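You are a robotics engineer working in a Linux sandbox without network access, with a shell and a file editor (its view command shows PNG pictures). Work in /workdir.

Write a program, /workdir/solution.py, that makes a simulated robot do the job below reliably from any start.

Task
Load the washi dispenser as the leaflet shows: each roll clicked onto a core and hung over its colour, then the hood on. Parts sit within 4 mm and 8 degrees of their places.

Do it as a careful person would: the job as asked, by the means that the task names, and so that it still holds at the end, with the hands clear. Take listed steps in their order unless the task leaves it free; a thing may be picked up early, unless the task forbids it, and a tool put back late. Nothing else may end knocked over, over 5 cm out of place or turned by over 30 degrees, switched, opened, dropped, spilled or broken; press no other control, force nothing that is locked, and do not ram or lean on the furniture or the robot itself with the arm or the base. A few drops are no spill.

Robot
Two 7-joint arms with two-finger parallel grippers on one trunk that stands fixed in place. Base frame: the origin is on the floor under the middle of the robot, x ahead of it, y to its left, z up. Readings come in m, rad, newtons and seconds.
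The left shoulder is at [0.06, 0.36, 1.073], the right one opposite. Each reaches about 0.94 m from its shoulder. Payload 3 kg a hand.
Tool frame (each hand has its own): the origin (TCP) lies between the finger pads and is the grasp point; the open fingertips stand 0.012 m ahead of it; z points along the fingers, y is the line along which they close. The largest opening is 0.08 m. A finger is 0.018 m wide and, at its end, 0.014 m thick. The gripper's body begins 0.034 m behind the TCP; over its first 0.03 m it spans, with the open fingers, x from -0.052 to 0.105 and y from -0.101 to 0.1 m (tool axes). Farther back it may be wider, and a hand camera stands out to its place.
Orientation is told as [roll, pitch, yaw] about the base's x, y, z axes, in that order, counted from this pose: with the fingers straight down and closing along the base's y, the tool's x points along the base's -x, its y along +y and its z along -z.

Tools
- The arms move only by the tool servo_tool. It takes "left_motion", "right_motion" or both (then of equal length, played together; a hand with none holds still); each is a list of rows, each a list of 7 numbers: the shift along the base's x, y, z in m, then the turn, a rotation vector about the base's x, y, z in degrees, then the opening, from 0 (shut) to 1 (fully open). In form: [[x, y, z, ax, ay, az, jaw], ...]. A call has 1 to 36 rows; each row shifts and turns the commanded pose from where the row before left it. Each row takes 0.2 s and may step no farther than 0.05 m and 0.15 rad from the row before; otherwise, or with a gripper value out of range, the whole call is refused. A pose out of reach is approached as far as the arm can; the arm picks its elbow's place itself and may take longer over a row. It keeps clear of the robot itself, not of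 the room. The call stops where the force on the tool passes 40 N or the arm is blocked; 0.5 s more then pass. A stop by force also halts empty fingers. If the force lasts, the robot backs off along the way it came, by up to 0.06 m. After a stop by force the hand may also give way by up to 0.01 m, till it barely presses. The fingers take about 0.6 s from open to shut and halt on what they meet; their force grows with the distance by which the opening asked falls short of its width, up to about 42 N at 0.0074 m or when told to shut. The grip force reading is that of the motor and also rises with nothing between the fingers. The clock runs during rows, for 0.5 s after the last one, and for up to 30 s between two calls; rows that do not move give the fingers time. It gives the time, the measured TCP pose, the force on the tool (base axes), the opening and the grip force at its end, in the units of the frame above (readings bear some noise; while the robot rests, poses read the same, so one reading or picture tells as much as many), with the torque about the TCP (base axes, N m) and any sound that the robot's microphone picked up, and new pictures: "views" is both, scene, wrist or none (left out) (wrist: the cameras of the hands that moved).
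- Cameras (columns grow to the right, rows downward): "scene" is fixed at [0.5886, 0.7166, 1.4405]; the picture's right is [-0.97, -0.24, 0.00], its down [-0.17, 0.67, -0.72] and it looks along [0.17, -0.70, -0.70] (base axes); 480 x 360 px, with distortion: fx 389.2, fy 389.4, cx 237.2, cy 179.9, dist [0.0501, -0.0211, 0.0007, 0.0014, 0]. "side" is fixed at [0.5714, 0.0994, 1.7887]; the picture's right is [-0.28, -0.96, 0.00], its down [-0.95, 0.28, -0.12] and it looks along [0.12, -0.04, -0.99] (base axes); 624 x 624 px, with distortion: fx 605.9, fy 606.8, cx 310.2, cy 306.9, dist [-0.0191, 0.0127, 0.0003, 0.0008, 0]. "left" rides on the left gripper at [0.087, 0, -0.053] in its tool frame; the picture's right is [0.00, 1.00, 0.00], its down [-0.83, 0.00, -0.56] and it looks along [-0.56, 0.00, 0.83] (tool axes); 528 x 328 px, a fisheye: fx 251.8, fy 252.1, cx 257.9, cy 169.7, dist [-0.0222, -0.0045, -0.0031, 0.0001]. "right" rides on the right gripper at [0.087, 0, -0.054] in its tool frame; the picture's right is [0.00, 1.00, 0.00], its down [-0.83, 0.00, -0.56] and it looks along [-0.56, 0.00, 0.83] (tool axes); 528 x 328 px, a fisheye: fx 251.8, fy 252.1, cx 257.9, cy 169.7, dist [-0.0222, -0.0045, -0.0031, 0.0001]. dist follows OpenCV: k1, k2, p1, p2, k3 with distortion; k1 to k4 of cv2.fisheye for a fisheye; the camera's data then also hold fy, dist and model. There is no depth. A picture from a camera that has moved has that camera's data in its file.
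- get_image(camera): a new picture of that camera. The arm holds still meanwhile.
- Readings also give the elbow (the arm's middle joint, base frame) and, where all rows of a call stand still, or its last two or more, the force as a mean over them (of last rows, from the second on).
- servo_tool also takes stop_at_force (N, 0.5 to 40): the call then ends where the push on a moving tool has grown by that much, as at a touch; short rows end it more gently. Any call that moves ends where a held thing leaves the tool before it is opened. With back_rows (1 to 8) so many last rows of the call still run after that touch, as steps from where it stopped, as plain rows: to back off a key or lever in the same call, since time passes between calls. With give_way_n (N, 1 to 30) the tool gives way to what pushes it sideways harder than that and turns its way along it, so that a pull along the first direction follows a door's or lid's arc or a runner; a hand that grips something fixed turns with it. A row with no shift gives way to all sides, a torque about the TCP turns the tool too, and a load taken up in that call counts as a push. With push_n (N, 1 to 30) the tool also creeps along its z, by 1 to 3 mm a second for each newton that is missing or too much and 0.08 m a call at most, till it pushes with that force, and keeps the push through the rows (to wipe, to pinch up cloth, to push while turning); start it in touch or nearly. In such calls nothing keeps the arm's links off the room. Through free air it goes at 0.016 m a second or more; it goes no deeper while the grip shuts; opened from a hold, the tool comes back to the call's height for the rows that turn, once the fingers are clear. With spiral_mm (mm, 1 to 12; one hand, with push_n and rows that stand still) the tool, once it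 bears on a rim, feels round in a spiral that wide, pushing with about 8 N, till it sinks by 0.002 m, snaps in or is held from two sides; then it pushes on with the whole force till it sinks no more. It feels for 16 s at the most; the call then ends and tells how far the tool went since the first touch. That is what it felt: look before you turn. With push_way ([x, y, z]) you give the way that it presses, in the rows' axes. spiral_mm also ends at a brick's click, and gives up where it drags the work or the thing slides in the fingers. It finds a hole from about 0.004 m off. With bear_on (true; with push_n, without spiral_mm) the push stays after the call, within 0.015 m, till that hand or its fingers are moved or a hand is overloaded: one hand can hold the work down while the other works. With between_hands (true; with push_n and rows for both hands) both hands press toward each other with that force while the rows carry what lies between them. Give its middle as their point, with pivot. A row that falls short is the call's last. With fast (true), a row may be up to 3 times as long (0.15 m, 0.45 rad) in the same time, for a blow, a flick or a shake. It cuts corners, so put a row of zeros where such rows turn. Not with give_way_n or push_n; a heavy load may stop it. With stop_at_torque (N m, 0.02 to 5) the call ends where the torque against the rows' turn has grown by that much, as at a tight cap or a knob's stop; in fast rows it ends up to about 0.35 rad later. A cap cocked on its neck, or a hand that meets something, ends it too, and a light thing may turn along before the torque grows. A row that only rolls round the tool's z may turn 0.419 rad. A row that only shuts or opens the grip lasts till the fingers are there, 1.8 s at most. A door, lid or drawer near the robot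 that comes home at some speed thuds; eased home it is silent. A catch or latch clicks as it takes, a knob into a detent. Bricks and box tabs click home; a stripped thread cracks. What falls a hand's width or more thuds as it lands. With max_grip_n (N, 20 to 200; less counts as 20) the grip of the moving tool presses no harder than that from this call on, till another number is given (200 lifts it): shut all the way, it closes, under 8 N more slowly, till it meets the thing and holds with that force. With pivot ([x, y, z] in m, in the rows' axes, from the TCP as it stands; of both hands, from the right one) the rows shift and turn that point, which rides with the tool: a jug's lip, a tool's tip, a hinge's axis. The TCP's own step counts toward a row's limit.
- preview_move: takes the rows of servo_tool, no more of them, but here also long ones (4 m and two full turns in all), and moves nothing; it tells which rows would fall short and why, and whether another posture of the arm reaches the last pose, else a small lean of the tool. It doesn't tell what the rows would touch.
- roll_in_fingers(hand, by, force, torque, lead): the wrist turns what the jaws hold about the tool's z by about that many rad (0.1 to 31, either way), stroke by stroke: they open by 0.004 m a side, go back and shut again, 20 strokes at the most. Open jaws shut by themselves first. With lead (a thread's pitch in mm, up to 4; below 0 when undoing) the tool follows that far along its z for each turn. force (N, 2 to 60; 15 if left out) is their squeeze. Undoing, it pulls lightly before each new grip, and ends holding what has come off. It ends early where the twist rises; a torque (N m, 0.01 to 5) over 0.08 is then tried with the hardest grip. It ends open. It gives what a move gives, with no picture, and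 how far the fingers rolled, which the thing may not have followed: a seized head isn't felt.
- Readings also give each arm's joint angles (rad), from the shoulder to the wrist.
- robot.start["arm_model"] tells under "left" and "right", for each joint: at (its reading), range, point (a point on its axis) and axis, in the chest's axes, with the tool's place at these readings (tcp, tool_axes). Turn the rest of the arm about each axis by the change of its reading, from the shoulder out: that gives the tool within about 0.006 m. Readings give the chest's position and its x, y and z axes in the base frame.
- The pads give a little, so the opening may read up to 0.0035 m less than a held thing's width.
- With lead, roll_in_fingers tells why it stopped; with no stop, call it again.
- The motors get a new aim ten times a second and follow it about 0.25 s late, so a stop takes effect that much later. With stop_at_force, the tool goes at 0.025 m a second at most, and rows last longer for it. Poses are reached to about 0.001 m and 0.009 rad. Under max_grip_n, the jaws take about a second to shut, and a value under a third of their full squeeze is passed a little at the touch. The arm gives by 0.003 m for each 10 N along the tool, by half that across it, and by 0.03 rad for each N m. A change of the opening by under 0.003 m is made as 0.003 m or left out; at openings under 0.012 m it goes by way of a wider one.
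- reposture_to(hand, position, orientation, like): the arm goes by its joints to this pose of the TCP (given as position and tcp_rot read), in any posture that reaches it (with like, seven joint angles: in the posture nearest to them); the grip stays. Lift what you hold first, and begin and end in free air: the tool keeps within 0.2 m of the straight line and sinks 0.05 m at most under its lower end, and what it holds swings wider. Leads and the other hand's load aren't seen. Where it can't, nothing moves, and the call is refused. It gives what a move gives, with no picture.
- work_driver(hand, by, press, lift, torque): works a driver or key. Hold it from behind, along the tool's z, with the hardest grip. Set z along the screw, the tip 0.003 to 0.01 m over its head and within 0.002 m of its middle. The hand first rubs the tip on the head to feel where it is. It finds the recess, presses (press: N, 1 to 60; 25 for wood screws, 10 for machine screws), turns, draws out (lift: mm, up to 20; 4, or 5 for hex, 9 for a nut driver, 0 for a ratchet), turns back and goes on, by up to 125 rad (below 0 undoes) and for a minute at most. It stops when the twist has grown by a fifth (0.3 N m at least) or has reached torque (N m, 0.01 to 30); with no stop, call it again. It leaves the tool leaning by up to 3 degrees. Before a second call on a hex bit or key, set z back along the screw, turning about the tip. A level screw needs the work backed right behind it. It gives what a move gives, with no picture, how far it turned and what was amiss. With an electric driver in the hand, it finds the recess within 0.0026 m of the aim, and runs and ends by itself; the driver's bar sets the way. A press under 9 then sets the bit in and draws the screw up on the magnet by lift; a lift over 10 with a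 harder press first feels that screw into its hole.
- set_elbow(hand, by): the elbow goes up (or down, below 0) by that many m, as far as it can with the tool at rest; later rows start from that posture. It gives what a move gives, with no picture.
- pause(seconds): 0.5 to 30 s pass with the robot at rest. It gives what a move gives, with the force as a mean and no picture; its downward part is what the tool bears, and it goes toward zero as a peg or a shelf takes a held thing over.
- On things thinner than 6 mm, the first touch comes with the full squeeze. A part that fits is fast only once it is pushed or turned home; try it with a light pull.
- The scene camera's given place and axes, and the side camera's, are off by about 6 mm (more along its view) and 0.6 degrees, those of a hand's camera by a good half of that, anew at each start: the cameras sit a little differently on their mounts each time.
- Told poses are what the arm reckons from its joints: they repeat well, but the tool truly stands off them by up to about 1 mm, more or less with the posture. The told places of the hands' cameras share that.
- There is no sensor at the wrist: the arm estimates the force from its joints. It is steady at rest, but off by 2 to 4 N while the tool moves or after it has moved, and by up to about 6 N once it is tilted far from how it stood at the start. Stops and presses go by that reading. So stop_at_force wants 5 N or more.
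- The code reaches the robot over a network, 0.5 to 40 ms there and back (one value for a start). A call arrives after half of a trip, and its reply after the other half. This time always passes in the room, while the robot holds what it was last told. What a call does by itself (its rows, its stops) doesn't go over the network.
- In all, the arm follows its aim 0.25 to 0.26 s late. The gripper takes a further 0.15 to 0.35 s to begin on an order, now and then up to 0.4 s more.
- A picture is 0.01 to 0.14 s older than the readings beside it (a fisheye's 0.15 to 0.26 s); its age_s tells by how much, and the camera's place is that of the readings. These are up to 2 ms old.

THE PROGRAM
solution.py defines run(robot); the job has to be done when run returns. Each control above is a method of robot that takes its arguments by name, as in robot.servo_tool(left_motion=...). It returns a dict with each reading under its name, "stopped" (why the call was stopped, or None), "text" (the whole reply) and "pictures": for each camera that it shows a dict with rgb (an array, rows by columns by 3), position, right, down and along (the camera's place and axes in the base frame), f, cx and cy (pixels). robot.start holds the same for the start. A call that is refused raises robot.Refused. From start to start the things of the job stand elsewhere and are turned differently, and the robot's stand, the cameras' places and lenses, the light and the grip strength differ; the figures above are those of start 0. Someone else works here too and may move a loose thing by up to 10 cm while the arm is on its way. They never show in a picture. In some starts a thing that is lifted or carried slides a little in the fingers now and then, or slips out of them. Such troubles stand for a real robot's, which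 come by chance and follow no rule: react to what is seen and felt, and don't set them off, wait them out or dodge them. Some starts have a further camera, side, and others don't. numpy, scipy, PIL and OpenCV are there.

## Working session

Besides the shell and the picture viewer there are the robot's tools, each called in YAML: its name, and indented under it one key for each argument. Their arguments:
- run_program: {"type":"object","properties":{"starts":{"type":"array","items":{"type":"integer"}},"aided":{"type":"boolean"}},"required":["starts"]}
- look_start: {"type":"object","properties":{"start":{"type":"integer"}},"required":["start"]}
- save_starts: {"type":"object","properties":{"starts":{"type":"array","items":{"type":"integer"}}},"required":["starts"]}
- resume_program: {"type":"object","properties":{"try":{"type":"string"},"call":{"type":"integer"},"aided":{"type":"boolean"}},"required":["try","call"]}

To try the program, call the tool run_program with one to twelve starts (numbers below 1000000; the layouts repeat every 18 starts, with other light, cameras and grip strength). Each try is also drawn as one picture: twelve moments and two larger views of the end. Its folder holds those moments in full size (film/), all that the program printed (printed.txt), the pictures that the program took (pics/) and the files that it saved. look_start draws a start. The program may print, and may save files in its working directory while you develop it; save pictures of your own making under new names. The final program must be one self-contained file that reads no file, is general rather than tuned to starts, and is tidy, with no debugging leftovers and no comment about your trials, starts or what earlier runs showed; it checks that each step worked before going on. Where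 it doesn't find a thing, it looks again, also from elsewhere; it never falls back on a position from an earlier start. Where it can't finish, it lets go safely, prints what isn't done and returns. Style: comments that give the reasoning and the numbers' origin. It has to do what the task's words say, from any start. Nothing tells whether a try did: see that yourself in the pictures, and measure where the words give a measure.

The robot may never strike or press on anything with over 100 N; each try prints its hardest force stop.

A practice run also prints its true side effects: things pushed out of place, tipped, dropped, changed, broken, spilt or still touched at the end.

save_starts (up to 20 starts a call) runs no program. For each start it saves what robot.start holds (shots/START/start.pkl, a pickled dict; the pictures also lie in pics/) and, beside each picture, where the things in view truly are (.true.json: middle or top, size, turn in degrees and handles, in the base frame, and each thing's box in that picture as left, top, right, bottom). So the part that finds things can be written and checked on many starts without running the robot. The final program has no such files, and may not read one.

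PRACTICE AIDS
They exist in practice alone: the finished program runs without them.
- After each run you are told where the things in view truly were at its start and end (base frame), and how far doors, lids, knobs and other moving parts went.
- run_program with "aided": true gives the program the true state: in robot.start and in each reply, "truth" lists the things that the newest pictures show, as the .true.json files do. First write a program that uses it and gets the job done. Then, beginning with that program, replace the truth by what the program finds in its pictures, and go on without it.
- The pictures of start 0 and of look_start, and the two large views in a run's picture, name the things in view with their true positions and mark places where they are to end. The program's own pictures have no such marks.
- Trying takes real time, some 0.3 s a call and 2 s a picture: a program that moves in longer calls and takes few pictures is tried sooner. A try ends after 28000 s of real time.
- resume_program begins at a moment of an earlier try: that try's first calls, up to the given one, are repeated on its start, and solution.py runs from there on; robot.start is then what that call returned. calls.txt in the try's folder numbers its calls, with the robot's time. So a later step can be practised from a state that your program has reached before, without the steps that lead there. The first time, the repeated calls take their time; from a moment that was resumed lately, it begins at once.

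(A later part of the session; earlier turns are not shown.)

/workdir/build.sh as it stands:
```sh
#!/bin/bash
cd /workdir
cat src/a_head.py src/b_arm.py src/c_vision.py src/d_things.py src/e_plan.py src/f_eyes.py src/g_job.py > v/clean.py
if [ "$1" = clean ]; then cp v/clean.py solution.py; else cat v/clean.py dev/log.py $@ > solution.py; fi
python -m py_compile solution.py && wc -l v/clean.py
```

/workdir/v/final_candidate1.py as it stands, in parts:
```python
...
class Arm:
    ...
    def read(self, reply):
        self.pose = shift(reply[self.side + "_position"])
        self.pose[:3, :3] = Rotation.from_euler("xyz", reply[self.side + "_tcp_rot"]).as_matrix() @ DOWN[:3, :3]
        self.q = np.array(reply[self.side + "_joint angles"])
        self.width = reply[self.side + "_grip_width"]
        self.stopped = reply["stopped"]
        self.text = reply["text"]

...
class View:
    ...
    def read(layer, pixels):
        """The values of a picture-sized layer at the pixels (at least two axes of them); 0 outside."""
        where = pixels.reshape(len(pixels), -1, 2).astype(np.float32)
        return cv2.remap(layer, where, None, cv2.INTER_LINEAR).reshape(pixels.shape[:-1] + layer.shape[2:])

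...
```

```bash
cd /workdir && ./build.sh clean && wc -l solution.py && python3 -c "import ast;ast.parse(open('solution.py').read())" && diff v/final_candidate1.py solution.py; grep -n "open(\|truth\|log(" solution.py | head
```

```text
1703 v/clean.py
1703 solution.py
686,688c686,692
<         shifts = grid(span(0.014, 0.002), (0,), span(0.014, 0.002)) @ view.tool[:3, :3].T
<         others = scan(parts, [view], [guess @ spin(Y, turn) for turn in span(24, 4)], shifts, 1.5 * MM, count=4)
<         found = best_fit(parts, [view], [guess, *others], self.spread)
---
>         if abs(guess[2, 2]) > 0.7 and view.camera[2, 3] < guess[2, 3] - ROLL_HALF:
>             # Its underside is in shade and takes on the colour of the ground, so from below it would be mismeasured.
>             found = Sighting(guess, 0, 0, 0)
>         else:
>             shifts = grid(span(0.014, 0.002), (0,), span(0.014, 0.002)) @ view.tool[:3, :3].T
>             others = scan(parts, [view], [guess @ spin(Y, turn) for turn in span(24, 4)], shifts, 1.5 * MM, count=4)
>             found = best_fit(parts, [view], [guess, *others], self.spread)
1524c1528,1530
<         self.bring(thing, plan, lambda view: plan.target, near=12 * MM, slack=5 * MM, views=views)
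---
>         # A roll that was gripped standing and is laid flat has the fingertips under it: it is let go where they touch.
>         under = max(0, -clearance(apply(plan.put, finger_points(plan.hold.width)), self.scene.floor()))
>         self.bring(thing, plan, lambda view: plan.target, near=12 * MM + under, slack=5 * MM + under, views=views)
352:# log(R/G) and log(B/G) of the materials under white light, read from pictures of them. The hood's knob is "yellow".
382:        log = np.log(self.rgb * self.arm.gains + 4)
```

run_program:
  starts: [3000,3001,3002,3003,3004,3005,3006,3007,3008,3009,3010,3011]

```text
start 3000: the program ran to its end; ended at 730 s after 382 calls; force stops 0; side effects: none; picture: runs/040_start3000/film.png
truly, at the start (base frame, m): tape core middle [0.54, 0.19, 0.79], turned 90.0 degrees; tape core middle [0.54, 0.268, 0.79], turned 90.0 degrees; tape core middle [0.54, 0.346, 0.79], turned 90.0 degrees; tape core middle [0.63, 0.19, 0.79], turned 90.0 degrees; tape core middle [0.63, 0.268, 0.79], turned 90.0 degrees; tape core middle [0.63, 0.346, 0.79], turned 90.0 degrees; dust hood middle [0.7, 0.025, 0.788], turned -90.0 degrees; red washi roll middle [0.467, -0.034, 0.756], turned 53.0 degrees; orange washi roll middle [0.539, -0.43, 0.747], turned 141.0 degrees; yellow washi roll middle [0.717, -0.151, 0.756], turned -110.0 degrees; green washi roll middle [0.63, -0.296, 0.756], turned 90.0 degrees; blue washi roll middle [0.462, -0.159, 0.756], turned 152.0 degrees; purple washi roll middle [0.493, -0.245, 0.756], turned -100.0 degrees; washi dispenser middle [0.59, 0.025, 0.772], turned -90.0 degrees; loading board middle [0.59, 0.025, 0.76], turned -90.0 degrees
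truly, at the end (base frame, m): tape core middle [0.589, 0.102, 0.786], turned 0.0 degrees; tape core middle [0.589, 0.041, 0.786], turned 0.0 degrees; tape core middle [0.59, -0.022, 0.786], turned 0.0 degrees; tape core middle [0.589, 0.071, 0.786], turned -180.0 degrees; tape core middle [0.589, 0.008, 0.786], turned -180.0 degrees; tape core middle [0.589, -0.053, 0.786], turned -180.0 degrees; dust hood middle [0.59, 0.025, 0.795], turned -90.0 degrees; red washi roll middle [0.589, 0.102, 0.786], turned 0.0 degrees; orange washi roll middle [0.589, 0.071, 0.786], turned 0.0 degrees; yellow washi roll middle [0.589, 0.041, 0.786], turned -180.0 degrees; green washi roll middle [0.589, 0.008, 0.786], turned -180.0 degrees; blue washi roll middle [0.59, -0.022, 0.786], turned 0.0 degrees; purple washi roll middle [0.589, -0.053, 0.786], turned 0.0 degrees

start 3001: the program ran to its end; ended at 624 s after 337 calls; force stops 0; side effects: none; picture: runs/040_start3001/film.png
truly, at the start (base frame, m): tape core middle [0.49, 0.14, 0.79], turned 90.0 degrees; tape core middle [0.49, 0.218, 0.79], turned 90.0 degrees; tape core middle [0.49, 0.296, 0.79], turned 90.0 degrees; tape core middle [0.58, 0.14, 0.79], turned 90.0 degrees; tape core middle [0.58, 0.218, 0.79], turned 90.0 degrees; tape core middle [0.58, 0.296, 0.79], turned 90.0 degrees; dust hood middle [0.734, -0.113, 0.784], turned 89.0 degrees; red washi roll middle [0.505, -0.299, 0.756], turned 141.0 degrees; orange washi roll middle [0.453, 0.058, 0.756], turned 56.0 degrees; yellow washi roll middle [0.399, -0.195, 0.756], turned -151.0 degrees; green washi roll middle [0.58, -0.346, 0.756], turned 90.0 degrees; blue washi roll middle [0.401, -0.379, 0.756], turned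 123.0 degrees; purple washi roll middle [0.616, -0.444, 0.747], turned -38.0 degrees; washi dispenser middle [0.54, -0.025, 0.772], turned -90.0 degrees; loading board middle [0.54, -0.025, 0.76], turned -90.0 degrees; dispenser leaflet middle [0.929, 0.001, 0.873], turned -82.0 degrees
truly, at the end (base frame, m): tape core middle [0.541, 0.052, 0.786], turned 0.0 degrees; tape core middle [0.541, -0.009, 0.786], turned 0.0 degrees; tape core middle [0.541, -0.071, 0.786], turned 0.0 degrees; tape core middle [0.541, 0.021, 0.786], turned -180.0 degrees; tape core middle [0.541, -0.041, 0.786], turned 0.0 degrees; tape core middle [0.541, -0.102, 0.786], turned 0.0 degrees; dust hood middle [0.541, -0.025, 0.795], turned 90.0 degrees; red washi roll middle [0.541, 0.052, 0.786], turned 0.0 degrees; orange washi roll middle [0.541, 0.021, 0.786], turned -180.0 degrees; yellow washi roll middle [0.541, -0.009, 0.786], turned -180.0 degrees; green washi roll middle [0.541, -0.041, 0.786], turned 0.0 degrees; blue washi roll middle [0.541, -0.071, 0.786], turned 0.0 degrees; purple washi roll middle [0.541, -0.102, 0.786], turned -180.0 degrees

start 3002: the program ran to its end; ended at 833 s after 425 calls; force stops 0; side effects: none; picture: runs/040_start3002/film.png
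truly, at the start (base frame, m): tape core middle [0.69, 0.19, 0.79], turned 90.0 degrees; tape core middle [0.69, 0.268, 0.79], turned 90.0 degrees; tape core middle [0.69, 0.346, 0.79], turned 90.0 degrees; tape core middle [0.78, 0.19, 0.79], turned 90.0 degrees; tape core middle [0.78, 0.268, 0.79], turned 90.0 degrees; tape core middle [0.78, 0.346, 0.79], turned 90.0 degrees; dust hood middle [0.6, 0.019, 0.788], turned 99.0 degrees; red washi roll middle [0.811, -0.125, 0.756], turned 177.0 degrees; orange washi roll middle [0.72, -0.234, 0.756], turned -90.0 degrees; yellow washi roll middle [0.87, -0.257, 0.756], turned -128.0 degrees; green washi roll middle [0.78, -0.296, 0.756], turned 90.0 degrees; blue washi roll middle [0.627, -0.395, 0.747], turned -36.0 degrees; purple washi roll middle [0.649, -0.308, 0.756], turned 67.0 degrees; washi dispenser middle [0.74, 0.025, 0.772], turned -90.0 degrees; loading board middle [0.74, 0.025, 0.76], turned -90.0 degrees
truly, at the end (base frame, m): tape core middle [0.74, 0.103, 0.786], turned 0.0 degrees; tape core middle [0.74, 0.041, 0.786], turned 0.0 degrees; tape core middle [0.739, -0.052, 0.786], turned -180.0 degrees; tape core middle [0.739, 0.071, 0.786], turned -180.0 degrees; tape core middle [0.739, 0.009, 0.786], turned 0.0 degrees; tape core middle [0.74, -0.021, 0.786], turned -180.0 degrees; dust hood middle [0.74, 0.025, 0.795], turned 90.0 degrees; red washi roll middle [0.74, 0.103, 0.786], turned -180.0 degrees; orange washi roll middle [0.739, 0.071, 0.786], turned 0.0 degrees; yellow washi roll middle [0.74, 0.041, 0.786], turned 180.0 degrees; green washi roll middle [0.739, 0.009, 0.786], turned 0.0 degrees; blue washi roll middle [0.74, -0.021, 0.786], turned 0.0 degrees; purple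 washi roll middle [0.739, -0.052, 0.786], turned -180.0 degrees

start 3003: the program ran to its end; ended at 598 s after 333 calls; force stops 0; side effects: none; picture: runs/040_start3003/film.png
truly, at the start (base frame, m): tape core middle [0.59, 0.24, 0.79], turned 90.0 degrees; tape core middle [0.59, 0.318, 0.79], turned 90.0 degrees; tape core middle [0.59, 0.396, 0.79], turned 90.0 degrees; tape core middle [0.68, 0.24, 0.79], turned 90.0 degrees; tape core middle [0.68, 0.318, 0.79], turned 90.0 degrees; tape core middle [0.68, 0.396, 0.79], turned 90.0 degrees; dust hood middle [0.537, 0.088, 0.788], turned 99.0 degrees; red washi roll middle [0.788, -0.089, 0.756], turned 92.0 degrees; orange washi roll middle [0.841, -0.191, 0.747], turned 99.0 degrees; yellow washi roll middle [0.531, -0.251, 0.756], turned 46.0 degrees; green washi roll middle [0.68, -0.246, 0.756], turned 90.0 degrees; blue washi roll middle [0.67, -0.158, 0.756], turned -50.0 degrees; purple washi roll middle [0.611, -0.082, 0.756], turned -118.0 degrees; washi dispenser middle [0.64, 0.075, 0.772], turned -90.0 degrees; loading board middle [0.64, 0.075, 0.76], turned -90.0 degrees
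truly, at the end (base frame, m): tape core middle [0.64, 0.121, 0.786], turned -180.0 degrees; tape core middle [0.64, 0.091, 0.786], turned 0.0 degrees; tape core middle [0.64, -0.003, 0.786], turned -180.0 degrees; tape core middle [0.64, 0.152, 0.786], turned -180.0 degrees; tape core middle [0.64, 0.059, 0.786], turned 179.0 degrees; tape core middle [0.64, 0.028, 0.786], turned 180.0 degrees; dust hood middle [0.64, 0.075, 0.795], turned 90.0 degrees; red washi roll middle [0.64, 0.152, 0.786], turned -180.0 degrees; orange washi roll middle [0.64, 0.121, 0.786], turned -180.0 degrees; yellow washi roll middle [0.64, 0.091, 0.786], turned 0.0 degrees; green washi roll middle [0.64, 0.059, 0.786], turned -1.0 degrees; blue washi roll middle [0.64, 0.028, 0.786], turned 0.0 degrees; purple washi roll middle [0.64, -0.003, 0.786], turned 0.0 degrees

start 3004: the program ran to its end; ended at 676 s after 369 calls; force stops 0; side effects: none; picture: runs/040_start3004/film.png
truly, at the start (base frame, m): tape core middle [0.59, 0.24, 0.79], turned 90.0 degrees; tape core middle [0.59, 0.318, 0.79], turned 90.0 degrees; tape core middle [0.59, 0.396, 0.79], turned 90.0 degrees; tape core middle [0.68, 0.24, 0.79], turned 90.0 degrees; tape core middle [0.68, 0.318, 0.79], turned 90.0 degrees; tape core middle [0.68, 0.396, 0.79], turned 90.0 degrees; dust hood middle [0.81, 0.16, 0.787], turned -112.0 degrees; red washi roll middle [0.803, -0.003, 0.754], turned 77.0 degrees; orange washi roll middle [0.549, 0.209, 0.756], turned -84.0 degrees; yellow washi roll middle [0.537, 0.061, 0.756], turned 174.0 degrees; green washi roll middle [0.68, -0.246, 0.756], turned 90.0 degrees; blue washi roll middle [0.509, -0.145, 0.756], turned 134.0 degrees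; purple washi roll middle [0.496, -0.029, 0.756], turned 82.0 degrees; washi dispenser middle [0.64, 0.075, 0.772], turned -90.0 degrees; loading board middle [0.64, 0.075, 0.76], turned -90.0 degrees
truly, at the end (base frame, m): tape core middle [0.64, 0.153, 0.786], turned 0.0 degrees; tape core middle [0.64, 0.091, 0.786], turned 0.0 degrees; tape core middle [0.64, -0.003, 0.786], turned 180.0 degrees; tape core middle [0.64, 0.122, 0.786], turned 0.0 degrees; tape core middle [0.64, 0.059, 0.786], turned 0.0 degrees; tape core middle [0.64, 0.028, 0.786], turned 180.0 degrees; dust hood middle [0.641, 0.075, 0.795], turned -90.0 degrees; red washi roll middle [0.64, 0.153, 0.786], turned 0.0 degrees; orange washi roll middle [0.64, 0.122, 0.786], turned -180.0 degrees; yellow washi roll middle [0.64, 0.091, 0.786], turned 0.0 degrees; green washi roll middle [0.64, 0.059, 0.786], turned -180.0 degrees; blue washi roll middle [0.64, 0.028, 0.786], turned 180.0 degrees; purple washi roll middle [0.64, -0.003, 0.786], turned 180.0 degrees

start 3005: the program ran to its end; ended at 737 s after 398 calls; force stops 0; side effects: none; picture: runs/040_start3005/film.png
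truly, at the start (base frame, m): tape core middle [0.64, 0.24, 0.79], turned 90.0 degrees; tape core middle [0.64, 0.318, 0.79], turned 90.0 degrees; tape core middle [0.64, 0.396, 0.79], turned 90.0 degrees; tape core middle [0.73, 0.24, 0.79], turned 90.0 degrees; tape core middle [0.73, 0.318, 0.79], turned 90.0 degrees; tape core middle [0.73, 0.396, 0.79], turned 90.0 degrees; dust hood middle [0.836, 0.072, 0.788], turned -111.0 degrees; red washi roll middle [0.596, 0.05, 0.756], turned -34.0 degrees; orange washi roll middle [0.571, 0.191, 0.756], turned 10.0 degrees; yellow washi roll middle [0.706, -0.351, 0.747], turned -23.0 degrees; green washi roll middle [0.73, -0.246, 0.756], turned 90.0 degrees; blue washi roll middle [0.837, -0.313, 0.747], turned -152.0 degrees; purple washi roll middle [0.804, -0.091, 0.756], turned -65.0 degrees; washi dispenser middle [0.69, 0.075, 0.772], turned -90.0 degrees; loading board middle [0.69, 0.075, 0.76], turned -90.0 degrees
truly, at the end (base frame, m): tape core middle [0.69, 0.152, 0.786], turned 0.0 degrees; tape core middle [0.69, 0.091, 0.786], turned 0.0 degrees; tape core middle [0.69, -0.003, 0.786], turned -180.0 degrees; tape core middle [0.69, 0.121, 0.786], turned 0.0 degrees; tape core middle [0.69, 0.059, 0.786], turned 0.0 degrees; tape core middle [0.69, 0.028, 0.786], turned -180.0 degrees; dust hood middle [0.69, 0.075, 0.795], turned -90.0 degrees; red washi roll middle [0.69, 0.152, 0.786], turned -180.0 degrees; orange washi roll middle [0.69, 0.121, 0.786], turned 0.0 degrees; yellow washi roll middle [0.69, 0.091, 0.786], turned 180.0 degrees; green washi roll middle [0.69, 0.059, 0.786], turned 0.0 degrees; blue washi roll middle [0.69, 0.028, 0.786], turned 0.0 degrees; purple washi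 roll middle [0.69, -0.003, 0.786], turned 0.0 degrees

start 3006: the program ran to its end; ended at 695 s after 385 calls; force stops 1, the hardest at 40 N; side effects: none; picture: runs/040_start3006/film.png
truly, at the start (base frame, m): tape core middle [0.69, 0.24, 0.79], turned 90.0 degrees; tape core middle [0.69, 0.318, 0.79], turned 90.0 degrees; tape core middle [0.69, 0.396, 0.79], turned 90.0 degrees; tape core middle [0.78, 0.24, 0.79], turned 90.0 degrees; tape core middle [0.78, 0.318, 0.79], turned 90.0 degrees; tape core middle [0.78, 0.396, 0.79], turned 90.0 degrees; dust hood middle [0.878, 0.101, 0.788], turned 58.0 degrees; red washi roll middle [0.855, -0.088, 0.756], turned 124.0 degrees; orange washi roll middle [0.674, -0.352, 0.747], turned -109.0 degrees; yellow washi roll middle [0.776, -0.146, 0.756], turned -117.0 degrees; green washi roll middle [0.78, -0.246, 0.756], turned 90.0 degrees; blue washi roll middle [0.598, -0.209, 0.756], turned -77.0 degrees; purple washi roll middle [0.64, -0.013, 0.756], turned 176.0 degrees; washi dispenser middle [0.74, 0.075, 0.772], turned -90.0 degrees; loading board middle [0.74, 0.075, 0.76], turned -90.0 degrees
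truly, at the end (base frame, m): tape core middle [0.739, 0.152, 0.786], turned 0.0 degrees; tape core middle [0.739, 0.092, 0.786], turned 0.0 degrees; tape core middle [0.739, -0.002, 0.786], turned -180.0 degrees; tape core middle [0.739, 0.121, 0.786], turned 0.0 degrees; tape core middle [0.739, 0.06, 0.786], turned 1.0 degrees; tape core middle [0.739, 0.029, 0.786], turned -180.0 degrees; dust hood middle [0.74, 0.075, 0.795], turned 90.0 degrees; red washi roll middle [0.739, 0.152, 0.786], turned 0.0 degrees; orange washi roll middle [0.739, 0.121, 0.786], turned 0.0 degrees; yellow washi roll middle [0.739, 0.092, 0.786], turned -180.0 degrees; green washi roll middle [0.739, 0.06, 0.786], turned -179.0 degrees; blue washi roll middle [0.739, 0.029, 0.786], turned 0.0 degrees; purple washi roll middle [0.739, -0.002, 0.786], turned -180.0 degrees

start 3007: the program ran to its end; ended at 616 s after 336 calls; force stops 0; side effects: none; picture: runs/040_start3007/film.png
truly, at the start (base frame, m): tape core middle [0.54, 0.19, 0.79], turned 90.0 degrees; tape core middle [0.54, 0.268, 0.79], turned 90.0 degrees; tape core middle [0.54, 0.346, 0.79], turned 90.0 degrees; tape core middle [0.63, 0.19, 0.79], turned 90.0 degrees; tape core middle [0.63, 0.268, 0.79], turned 90.0 degrees; tape core middle [0.63, 0.346, 0.79], turned 90.0 degrees; dust hood middle [0.772, 0.068, 0.786], turned 75.0 degrees; red washi roll middle [0.681, -0.231, 0.756], turned -135.0 degrees; orange washi roll middle [0.512, -0.235, 0.756], turned 10.0 degrees; yellow washi roll middle [0.475, -0.404, 0.747], turned 27.0 degrees; green washi roll middle [0.63, -0.296, 0.756], turned 90.0 degrees; blue washi roll middle [0.445, -0.067, 0.756], turned -129.0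 degrees; purple washi roll middle [0.444, -0.215, 0.756], turned -25.0 degrees; washi dispenser middle [0.59, 0.025, 0.772], turned -90.0 degrees; loading board middle [0.59, 0.025, 0.76], turned -90.0 degrees
truly, at the end (base frame, m): tape core middle [0.59, 0.101, 0.786], turned 0.0 degrees; tape core middle [0.59, 0.04, 0.786], turned 0.0 degrees; tape core middle [0.59, -0.023, 0.786], turned 0.0 degrees; tape core middle [0.59, 0.07, 0.786], turned -180.0 degrees; tape core middle [0.59, 0.008, 0.786], turned 0.0 degrees; tape core middle [0.59, -0.054, 0.786], turned 180.0 degrees; dust hood middle [0.59, 0.024, 0.795], turned 90.0 degrees; red washi roll middle [0.59, 0.101, 0.786], turned -180.0 degrees; orange washi roll middle [0.59, 0.07, 0.786], turned 0.0 degrees; yellow washi roll middle [0.59, 0.04, 0.786], turned 0.0 degrees; green washi roll middle [0.59, 0.008, 0.786], turned 0.0 degrees; blue washi roll middle [0.59, -0.023, 0.786], turned -180.0 degrees; purple washi roll middle [0.59, -0.054, 0.786], turned 0.0 degrees

start 3008: the program ran to its end; ended at 692 s after 298 calls; force stops 0; side effects: none; picture: runs/040_start3008/film.png
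truly, at the start (base frame, m): tape core middle [0.59, 0.24, 0.79], turned 90.0 degrees; tape core middle [0.59, 0.318, 0.79], turned 90.0 degrees; tape core middle [0.59, 0.396, 0.79], turned 90.0 degrees; tape core middle [0.68, 0.24, 0.79], turned 90.0 degrees; tape core middle [0.68, 0.318, 0.79], turned 90.0 degrees; tape core middle [0.68, 0.396, 0.79], turned 90.0 degrees; dust hood middle [0.818, -0.132, 0.786], turned 84.0 degrees; red washi roll middle [0.77, 0.096, 0.756], turned 63.0 degrees; orange washi roll middle [0.549, -0.235, 0.756], turned 71.0 degrees; yellow washi roll middle [0.659, -0.177, 0.756], turned 22.0 degrees; green washi roll middle [0.68, -0.246, 0.756], turned 90.0 degrees; blue washi roll middle [0.56, 0.098, 0.756], turned -29.0 degrees; purple washi roll middle [0.602, -0.383, 0.747], turned 82.0 degrees; washi dispenser middle [0.64, 0.075, 0.772], turned -90.0 degrees; loading board middle [0.64, 0.075, 0.76], turned -90.0 degrees
truly, at the end (base frame, m): tape core middle [0.64, 0.154, 0.786], turned 0.0 degrees; tape core middle [0.589, 0.319, 0.79], turned 90.0 degrees; tape core middle [0.59, 0.396, 0.79], turned 90.0 degrees; tape core middle [0.64, 0.121, 0.786], turned 0.0 degrees; tape core middle [0.679, 0.318, 0.79], turned 90.0 degrees; tape core middle [0.64, -0.003, 0.786], turned -180.0 degrees; dust hood middle [0.759, -0.146, 0.788], turned 90.0 degrees; red washi roll middle [0.64, 0.154, 0.786], turned 0.0 degrees; orange washi roll middle [0.64, 0.121, 0.786], turned 0.0 degrees; yellow washi roll middle [0.625, 0.047, 0.784], turned 59.0 degrees; green washi roll middle [0.589, 0.319, 0.79], turned 125.0 degrees; blue washi roll middle [0.679, 0.318, 0.79], turned -43.0 degrees; purple washi roll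 middle [0.64, -0.003, 0.786], turned -180.0 degrees
Not finished: no grip gets at the yellow roll. Not in place: yellow roll, green roll, blue roll, hood.

start 3009: the program ran to its end; ended at 615 s after 337 calls; force stops 0; side effects: none; picture: runs/040_start3009/film.png
truly, at the start (base frame, m): tape core middle [0.54, 0.14, 0.79], turned 90.0 degrees; tape core middle [0.54, 0.218, 0.79], turned 90.0 degrees; tape core middle [0.54, 0.296, 0.79], turned 90.0 degrees; tape core middle [0.63, 0.14, 0.79], turned 90.0 degrees; tape core middle [0.63, 0.218, 0.79], turned 90.0 degrees; tape core middle [0.63, 0.296, 0.79], turned 90.0 degrees; dust hood middle [0.464, 0.053, 0.788], turned -92.0 degrees; red washi roll middle [0.468, -0.204, 0.756], turned -81.0 degrees; orange washi roll middle [0.695, -0.168, 0.756], turned 65.0 degrees; yellow washi roll middle [0.52, -0.271, 0.756], turned -73.0 degrees; green washi roll middle [0.63, -0.346, 0.756], turned 90.0 degrees; blue washi roll middle [0.696, -0.243, 0.756], turned -23.0 degrees; purple washi roll middle [0.61, -0.483, 0.747], turned 175.0 degrees; washi dispenser middle [0.59, -0.025, 0.772], turned -90.0 degrees; loading board middle [0.59, -0.025, 0.76], turned -90.0 degrees
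truly, at the end (base frame, m): tape core middle [0.59, -0.009, 0.786], turned 180.0 degrees; tape core middle [0.589, -0.041, 0.786], turned 0.0 degrees; tape core middle [0.59, -0.072, 0.786], turned 0.0 degrees; tape core middle [0.59, 0.052, 0.786], turned -180.0 degrees; tape core middle [0.589, 0.021, 0.786], turned -180.0 degrees; tape core middle [0.59, -0.103, 0.786], turned -180.0 degrees; dust hood middle [0.589, -0.025, 0.795], turned -90.0 degrees; red washi roll middle [0.59, 0.052, 0.786], turned 0.0 degrees; orange washi roll middle [0.589, 0.021, 0.786], turned -180.0 degrees; yellow washi roll middle [0.59, -0.009, 0.786], turned 0.0 degrees; green washi roll middle [0.589, -0.041, 0.786], turned 0.0 degrees; blue washi roll middle [0.59, -0.072, 0.786], turned 0.0 degrees; purple washi roll middle [0.59, -0.103, 0.786], turned 0.0 degrees

start 3010: the program ran to its end; ended at 844 s after 447 calls; force stops 0; side effects: none; picture: runs/040_start3010/film.png
truly, at the start (base frame, m): tape core middle [0.69, 0.24, 0.79], turned 90.0 degrees; tape core middle [0.69, 0.318, 0.79], turned 90.0 degrees; tape core middle [0.69, 0.396, 0.79], turned 90.0 degrees; tape core middle [0.78, 0.24, 0.79], turned 90.0 degrees; tape core middle [0.78, 0.318, 0.79], turned 90.0 degrees; tape core middle [0.78, 0.396, 0.79], turned 90.0 degrees; dust hood middle [0.874, 0.074, 0.788], turned 99.0 degrees; red washi roll middle [0.672, -0.181, 0.756], turned -26.0 degrees; orange washi roll middle [0.626, -0.096, 0.756], turned 109.0 degrees; yellow washi roll middle [0.623, -0.354, 0.747], turned 58.0 degrees; green washi roll middle [0.78, -0.246, 0.756], turned 90.0 degrees; blue washi roll middle [0.828, -0.365, 0.747], turned 65.0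 degrees; purple washi roll middle [0.882, -0.246, 0.756], turned -139.0 degrees
truly, at the end (base frame, m): tape core middle [0.74, 0.152, 0.786], turned 0.0 degrees; tape core middle [0.741, 0.09, 0.786], turned 0.0 degrees; tape core middle [0.741, -0.003, 0.786], turned -180.0 degrees; tape core middle [0.74, 0.12, 0.786], turned 1.0 degrees; tape core middle [0.741, 0.059, 0.786], turned 1.0 degrees; tape core middle [0.741, 0.028, 0.786], turned -180.0 degrees; dust hood middle [0.74, 0.075, 0.795], turned 90.0 degrees; red washi roll middle [0.74, 0.152, 0.786], turned -180.0 degrees; orange washi roll middle [0.74, 0.12, 0.786], turned -179.0 degrees; yellow washi roll middle [0.741, 0.09, 0.786], turned 0.0 degrees; green washi roll middle [0.741, 0.059, 0.786], turned -179.0 degrees; blue washi roll middle [0.741, 0.028, 0.786], turned -180.0 degrees; purple washi roll middle [0.741, -0.003, 0.786], turned 0.0 degrees

start 3011: the program ran to its end; ended at 635 s after 347 calls; force stops 1, the hardest at 40 N; side effects: none; picture: runs/040_start3011/film.png
truly, at the start (base frame, m): tape core middle [0.39, 0.14, 0.79], turned 90.0 degrees; tape core middle [0.39, 0.218, 0.79], turned 90.0 degrees; tape core middle [0.39, 0.296, 0.79], turned 90.0 degrees; tape core middle [0.48, 0.14, 0.79], turned 90.0 degrees; tape core middle [0.48, 0.218, 0.79], turned 90.0 degrees; tape core middle [0.48, 0.296, 0.79], turned 90.0 degrees; dust hood middle [0.55, -0.025, 0.788], turned -90.0 degrees; red washi roll middle [0.629, -0.137, 0.747], turned 22.0 degrees; orange washi roll middle [0.322, -0.006, 0.756], turned -174.0 degrees; yellow washi roll middle [0.351, -0.092, 0.756], turned 40.0 degrees; green washi roll middle [0.48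, -0.346, 0.756], turned 90.0 degrees; blue washi roll middle [0.345, -0.165, 0.756], turned 0.0 degrees; purple washi roll middle [0.35, 0.074, 0.756], turned -53.0 degrees; washi dispenser middle [0.44, -0.025, 0.772], turned -90.0 degrees; loading board middle [0.44, -0.025, 0.76], turned -90.0 degrees; dispenser leaflet middle [0.822, -0.019, 0.873], turned -96.0 degrees
truly, at the end (base frame, m): tape core middle [0.441, 0.021, 0.786], turned 180.0 degrees; tape core middle [0.44, -0.008, 0.786], turned 0.0 degrees; tape core middle [0.44, -0.071, 0.786], turned 180.0 degrees; tape core middle [0.44, 0.052, 0.786], turned 0.0 degrees; tape core middle [0.441, -0.041, 0.786], turned 180.0 degrees; tape core middle [0.44, -0.103, 0.786], turned 0.0 degrees; dust hood middle [0.44, -0.025, 0.795], turned -90.0 degrees; red washi roll middle [0.44, 0.052, 0.786], turned 0.0 degrees; orange washi roll middle [0.441, 0.021, 0.786], turned 180.0 degrees; yellow washi roll middle [0.44, -0.008, 0.786], turned 0.0 degrees; green washi roll middle [0.441, -0.041, 0.786], turned 180.0 degrees; blue washi roll middle [0.44, -0.071, 0.786], turned 180.0 degrees; purple washi roll middle [0.44, -0.103, 0.786], turned 180.0 degrees
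```

View /workdir/runs/040_start3008/film.png

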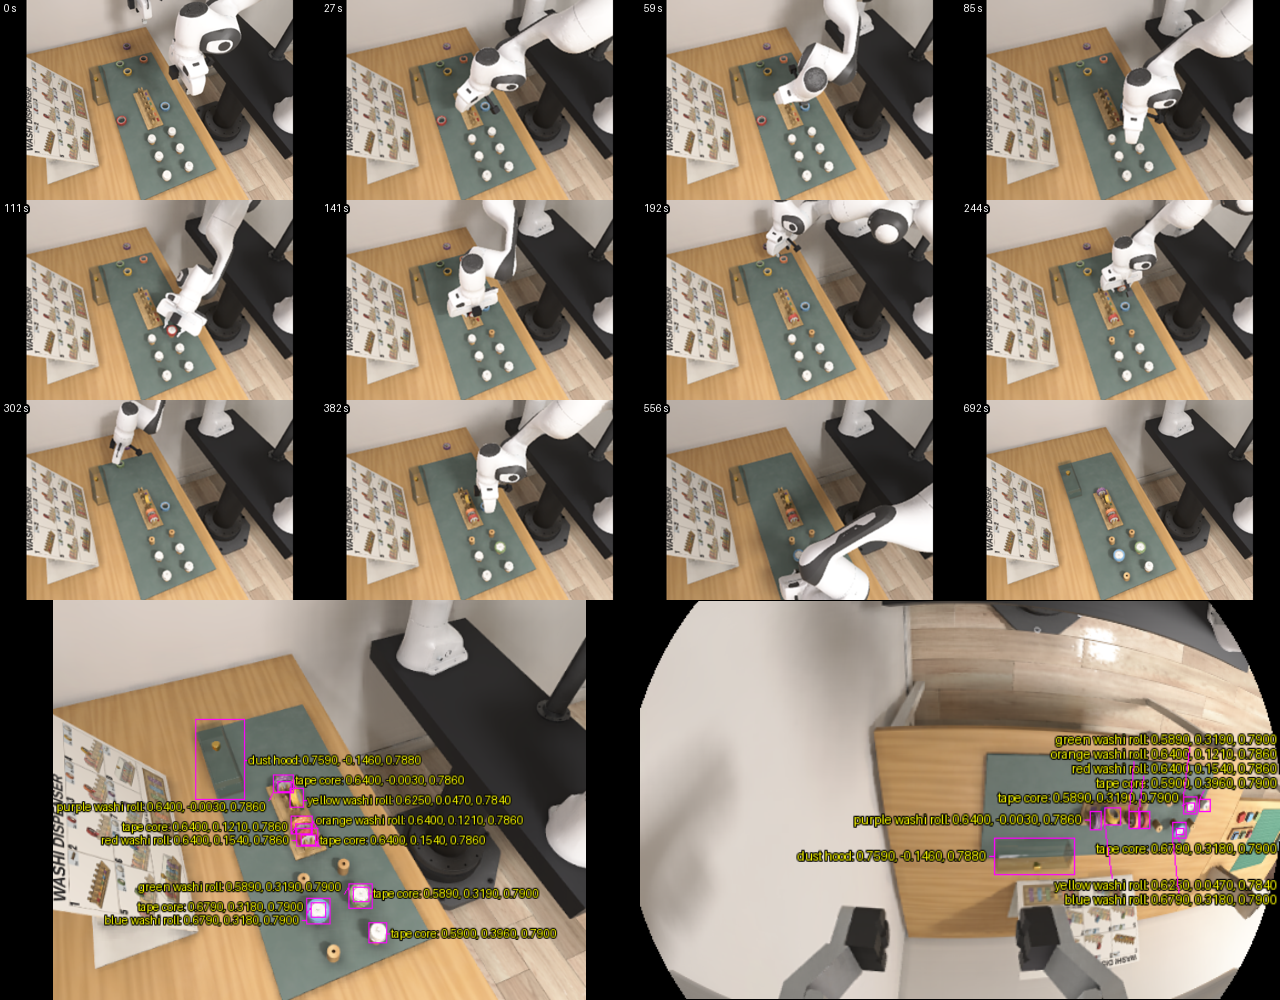

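```bash
cd /workdir && cp solution.py v/final_candidate2.py && ls runs/040_start3008 runs/040_start3008/film; ls runs/040_start3008/pics | wc -l; cat runs/040_start3008/printed.txt; tail -n 90 runs/040_start3008/calls.txt | cut -c1-200; cat build.sh; ls src
```

```text
runs/040_start3008:
calls.txt
film
film.png
pics
printed.txt
solution.py

runs/040_start3008/film:
00_0s.png
01_27s.png
02_59s.png
03_85s.png
04_111s.png
05_141s.png
06_192s.png
07_244s.png
08_302s.png
09_382s.png
10_556s.png
11_692s.png
128
Not finished: no grip gets at the yellow roll. Not in place: yellow roll, green roll, blue roll, hood.
209 391.5 s get_image
210 393.0 s servo_tool
211 394.7 s servo_tool
212 396.1 s servo_tool
213 396.8 s servo_tool
214 398.2 s servo_tool
215 399.4 s servo_tool
216 400.7 s servo_tool
217 424.6 s servo_tool
218 427.4 s reposture_to
219 434.0 s servo_tool
220 434.1 s get_image
221 461.6 s servo_tool
222 461.6 s get_image
223 462.9 s servo_tool
224 464.4 s servo_tool
225 466.0 s servo_tool
226 469.1 s servo_tool
227 469.2 s get_image
228 470.7 s servo_tool
229 472.1 s servo_tool
230 473.3 s servo_tool
231 474.4 s servo_tool
232 475.7 s servo_tool
233 498.8 s servo_tool
234 501.2 s reposture_to
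235 502.4 s servo_tool
236 506.1 s reposture_to
237 508.1 s servo_tool
238 508.1 s get_image
239 509.3 s servo_tool
240 510.9 s servo_tool
241 512.5 s servo_tool
242 520.2 s servo_tool
243 521.6 s servo_tool
244 521.6 s get_image
245 523.1 s servo_tool
246 524.9 s servo_tool
247 526.2 s servo_tool
248 526.9 s servo_tool
249 528.5 s servo_tool
250 529.6 s servo_tool
251 530.9 s servo_tool
252 556.0 s servo_tool
253 556.0 s get_image
254 557.5 s servo_tool
255 559.0 s servo_tool
256 560.7 s servo_tool
257 567.2 s servo_tool
258 567.2 s get_image
259 568.8 s servo_tool
260 570.2 s servo_tool
261 571.8 s servo_tool
262 572.9 s servo_tool
263 574.2 s servo_tool
264 597.6 s servo_tool
265 597.6 s get_image
266 599.1 s servo_tool
267 600.6 s servo_tool
268 602.3 s servo_tool
269 605.2 s servo_tool
270 605.2 s get_image
271 606.6 s servo_tool
272 609.0 s servo_tool
273 610.4 s servo_tool
274 611.4 s servo_tool
275 612.7 s servo_tool
276 612.7 s get_image
277 634.9 s servo_tool
278 638.0 s reposture_to
279 639.1 s servo_tool
280 642.8 s reposture_to
281 644.1 s servo_tool
282 644.2 s get_image
283 648.4 s servo_tool
284 648.4 s get_image
285 651.2 s servo_tool
286 651.2 s get_image
287 653.3 s servo_tool
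288 654.8 s servo_tool
289 656.5 s servo_tool
290 659.0 s servo_tool
291 659.0 s get_image
292 661.1 s servo_tool
293 662.6 s servo_tool
294 664.0 s servo_tool
295 665.1 s servo_tool
296 666.5 s servo_tool
297 688.5 s servo_tool
298 691.7 s reposture_to
#!/bin/bash
cd /workdir
cat src/a_head.py src/b_arm.py src/c_vision.py src/d_things.py src/e_plan.py src/f_eyes.py src/g_job.py > v/clean.py
if [ "$1" = clean ]; then cp v/clean.py solution.py; else cat v/clean.py dev/log.py $@ > solution.py; fi
python -m py_compile solution.py && wc -l v/clean.py
a_head.py
b_arm.py
c_vision.py
d_things.py
e_plan.py
f_eyes.py
g_job.py
```

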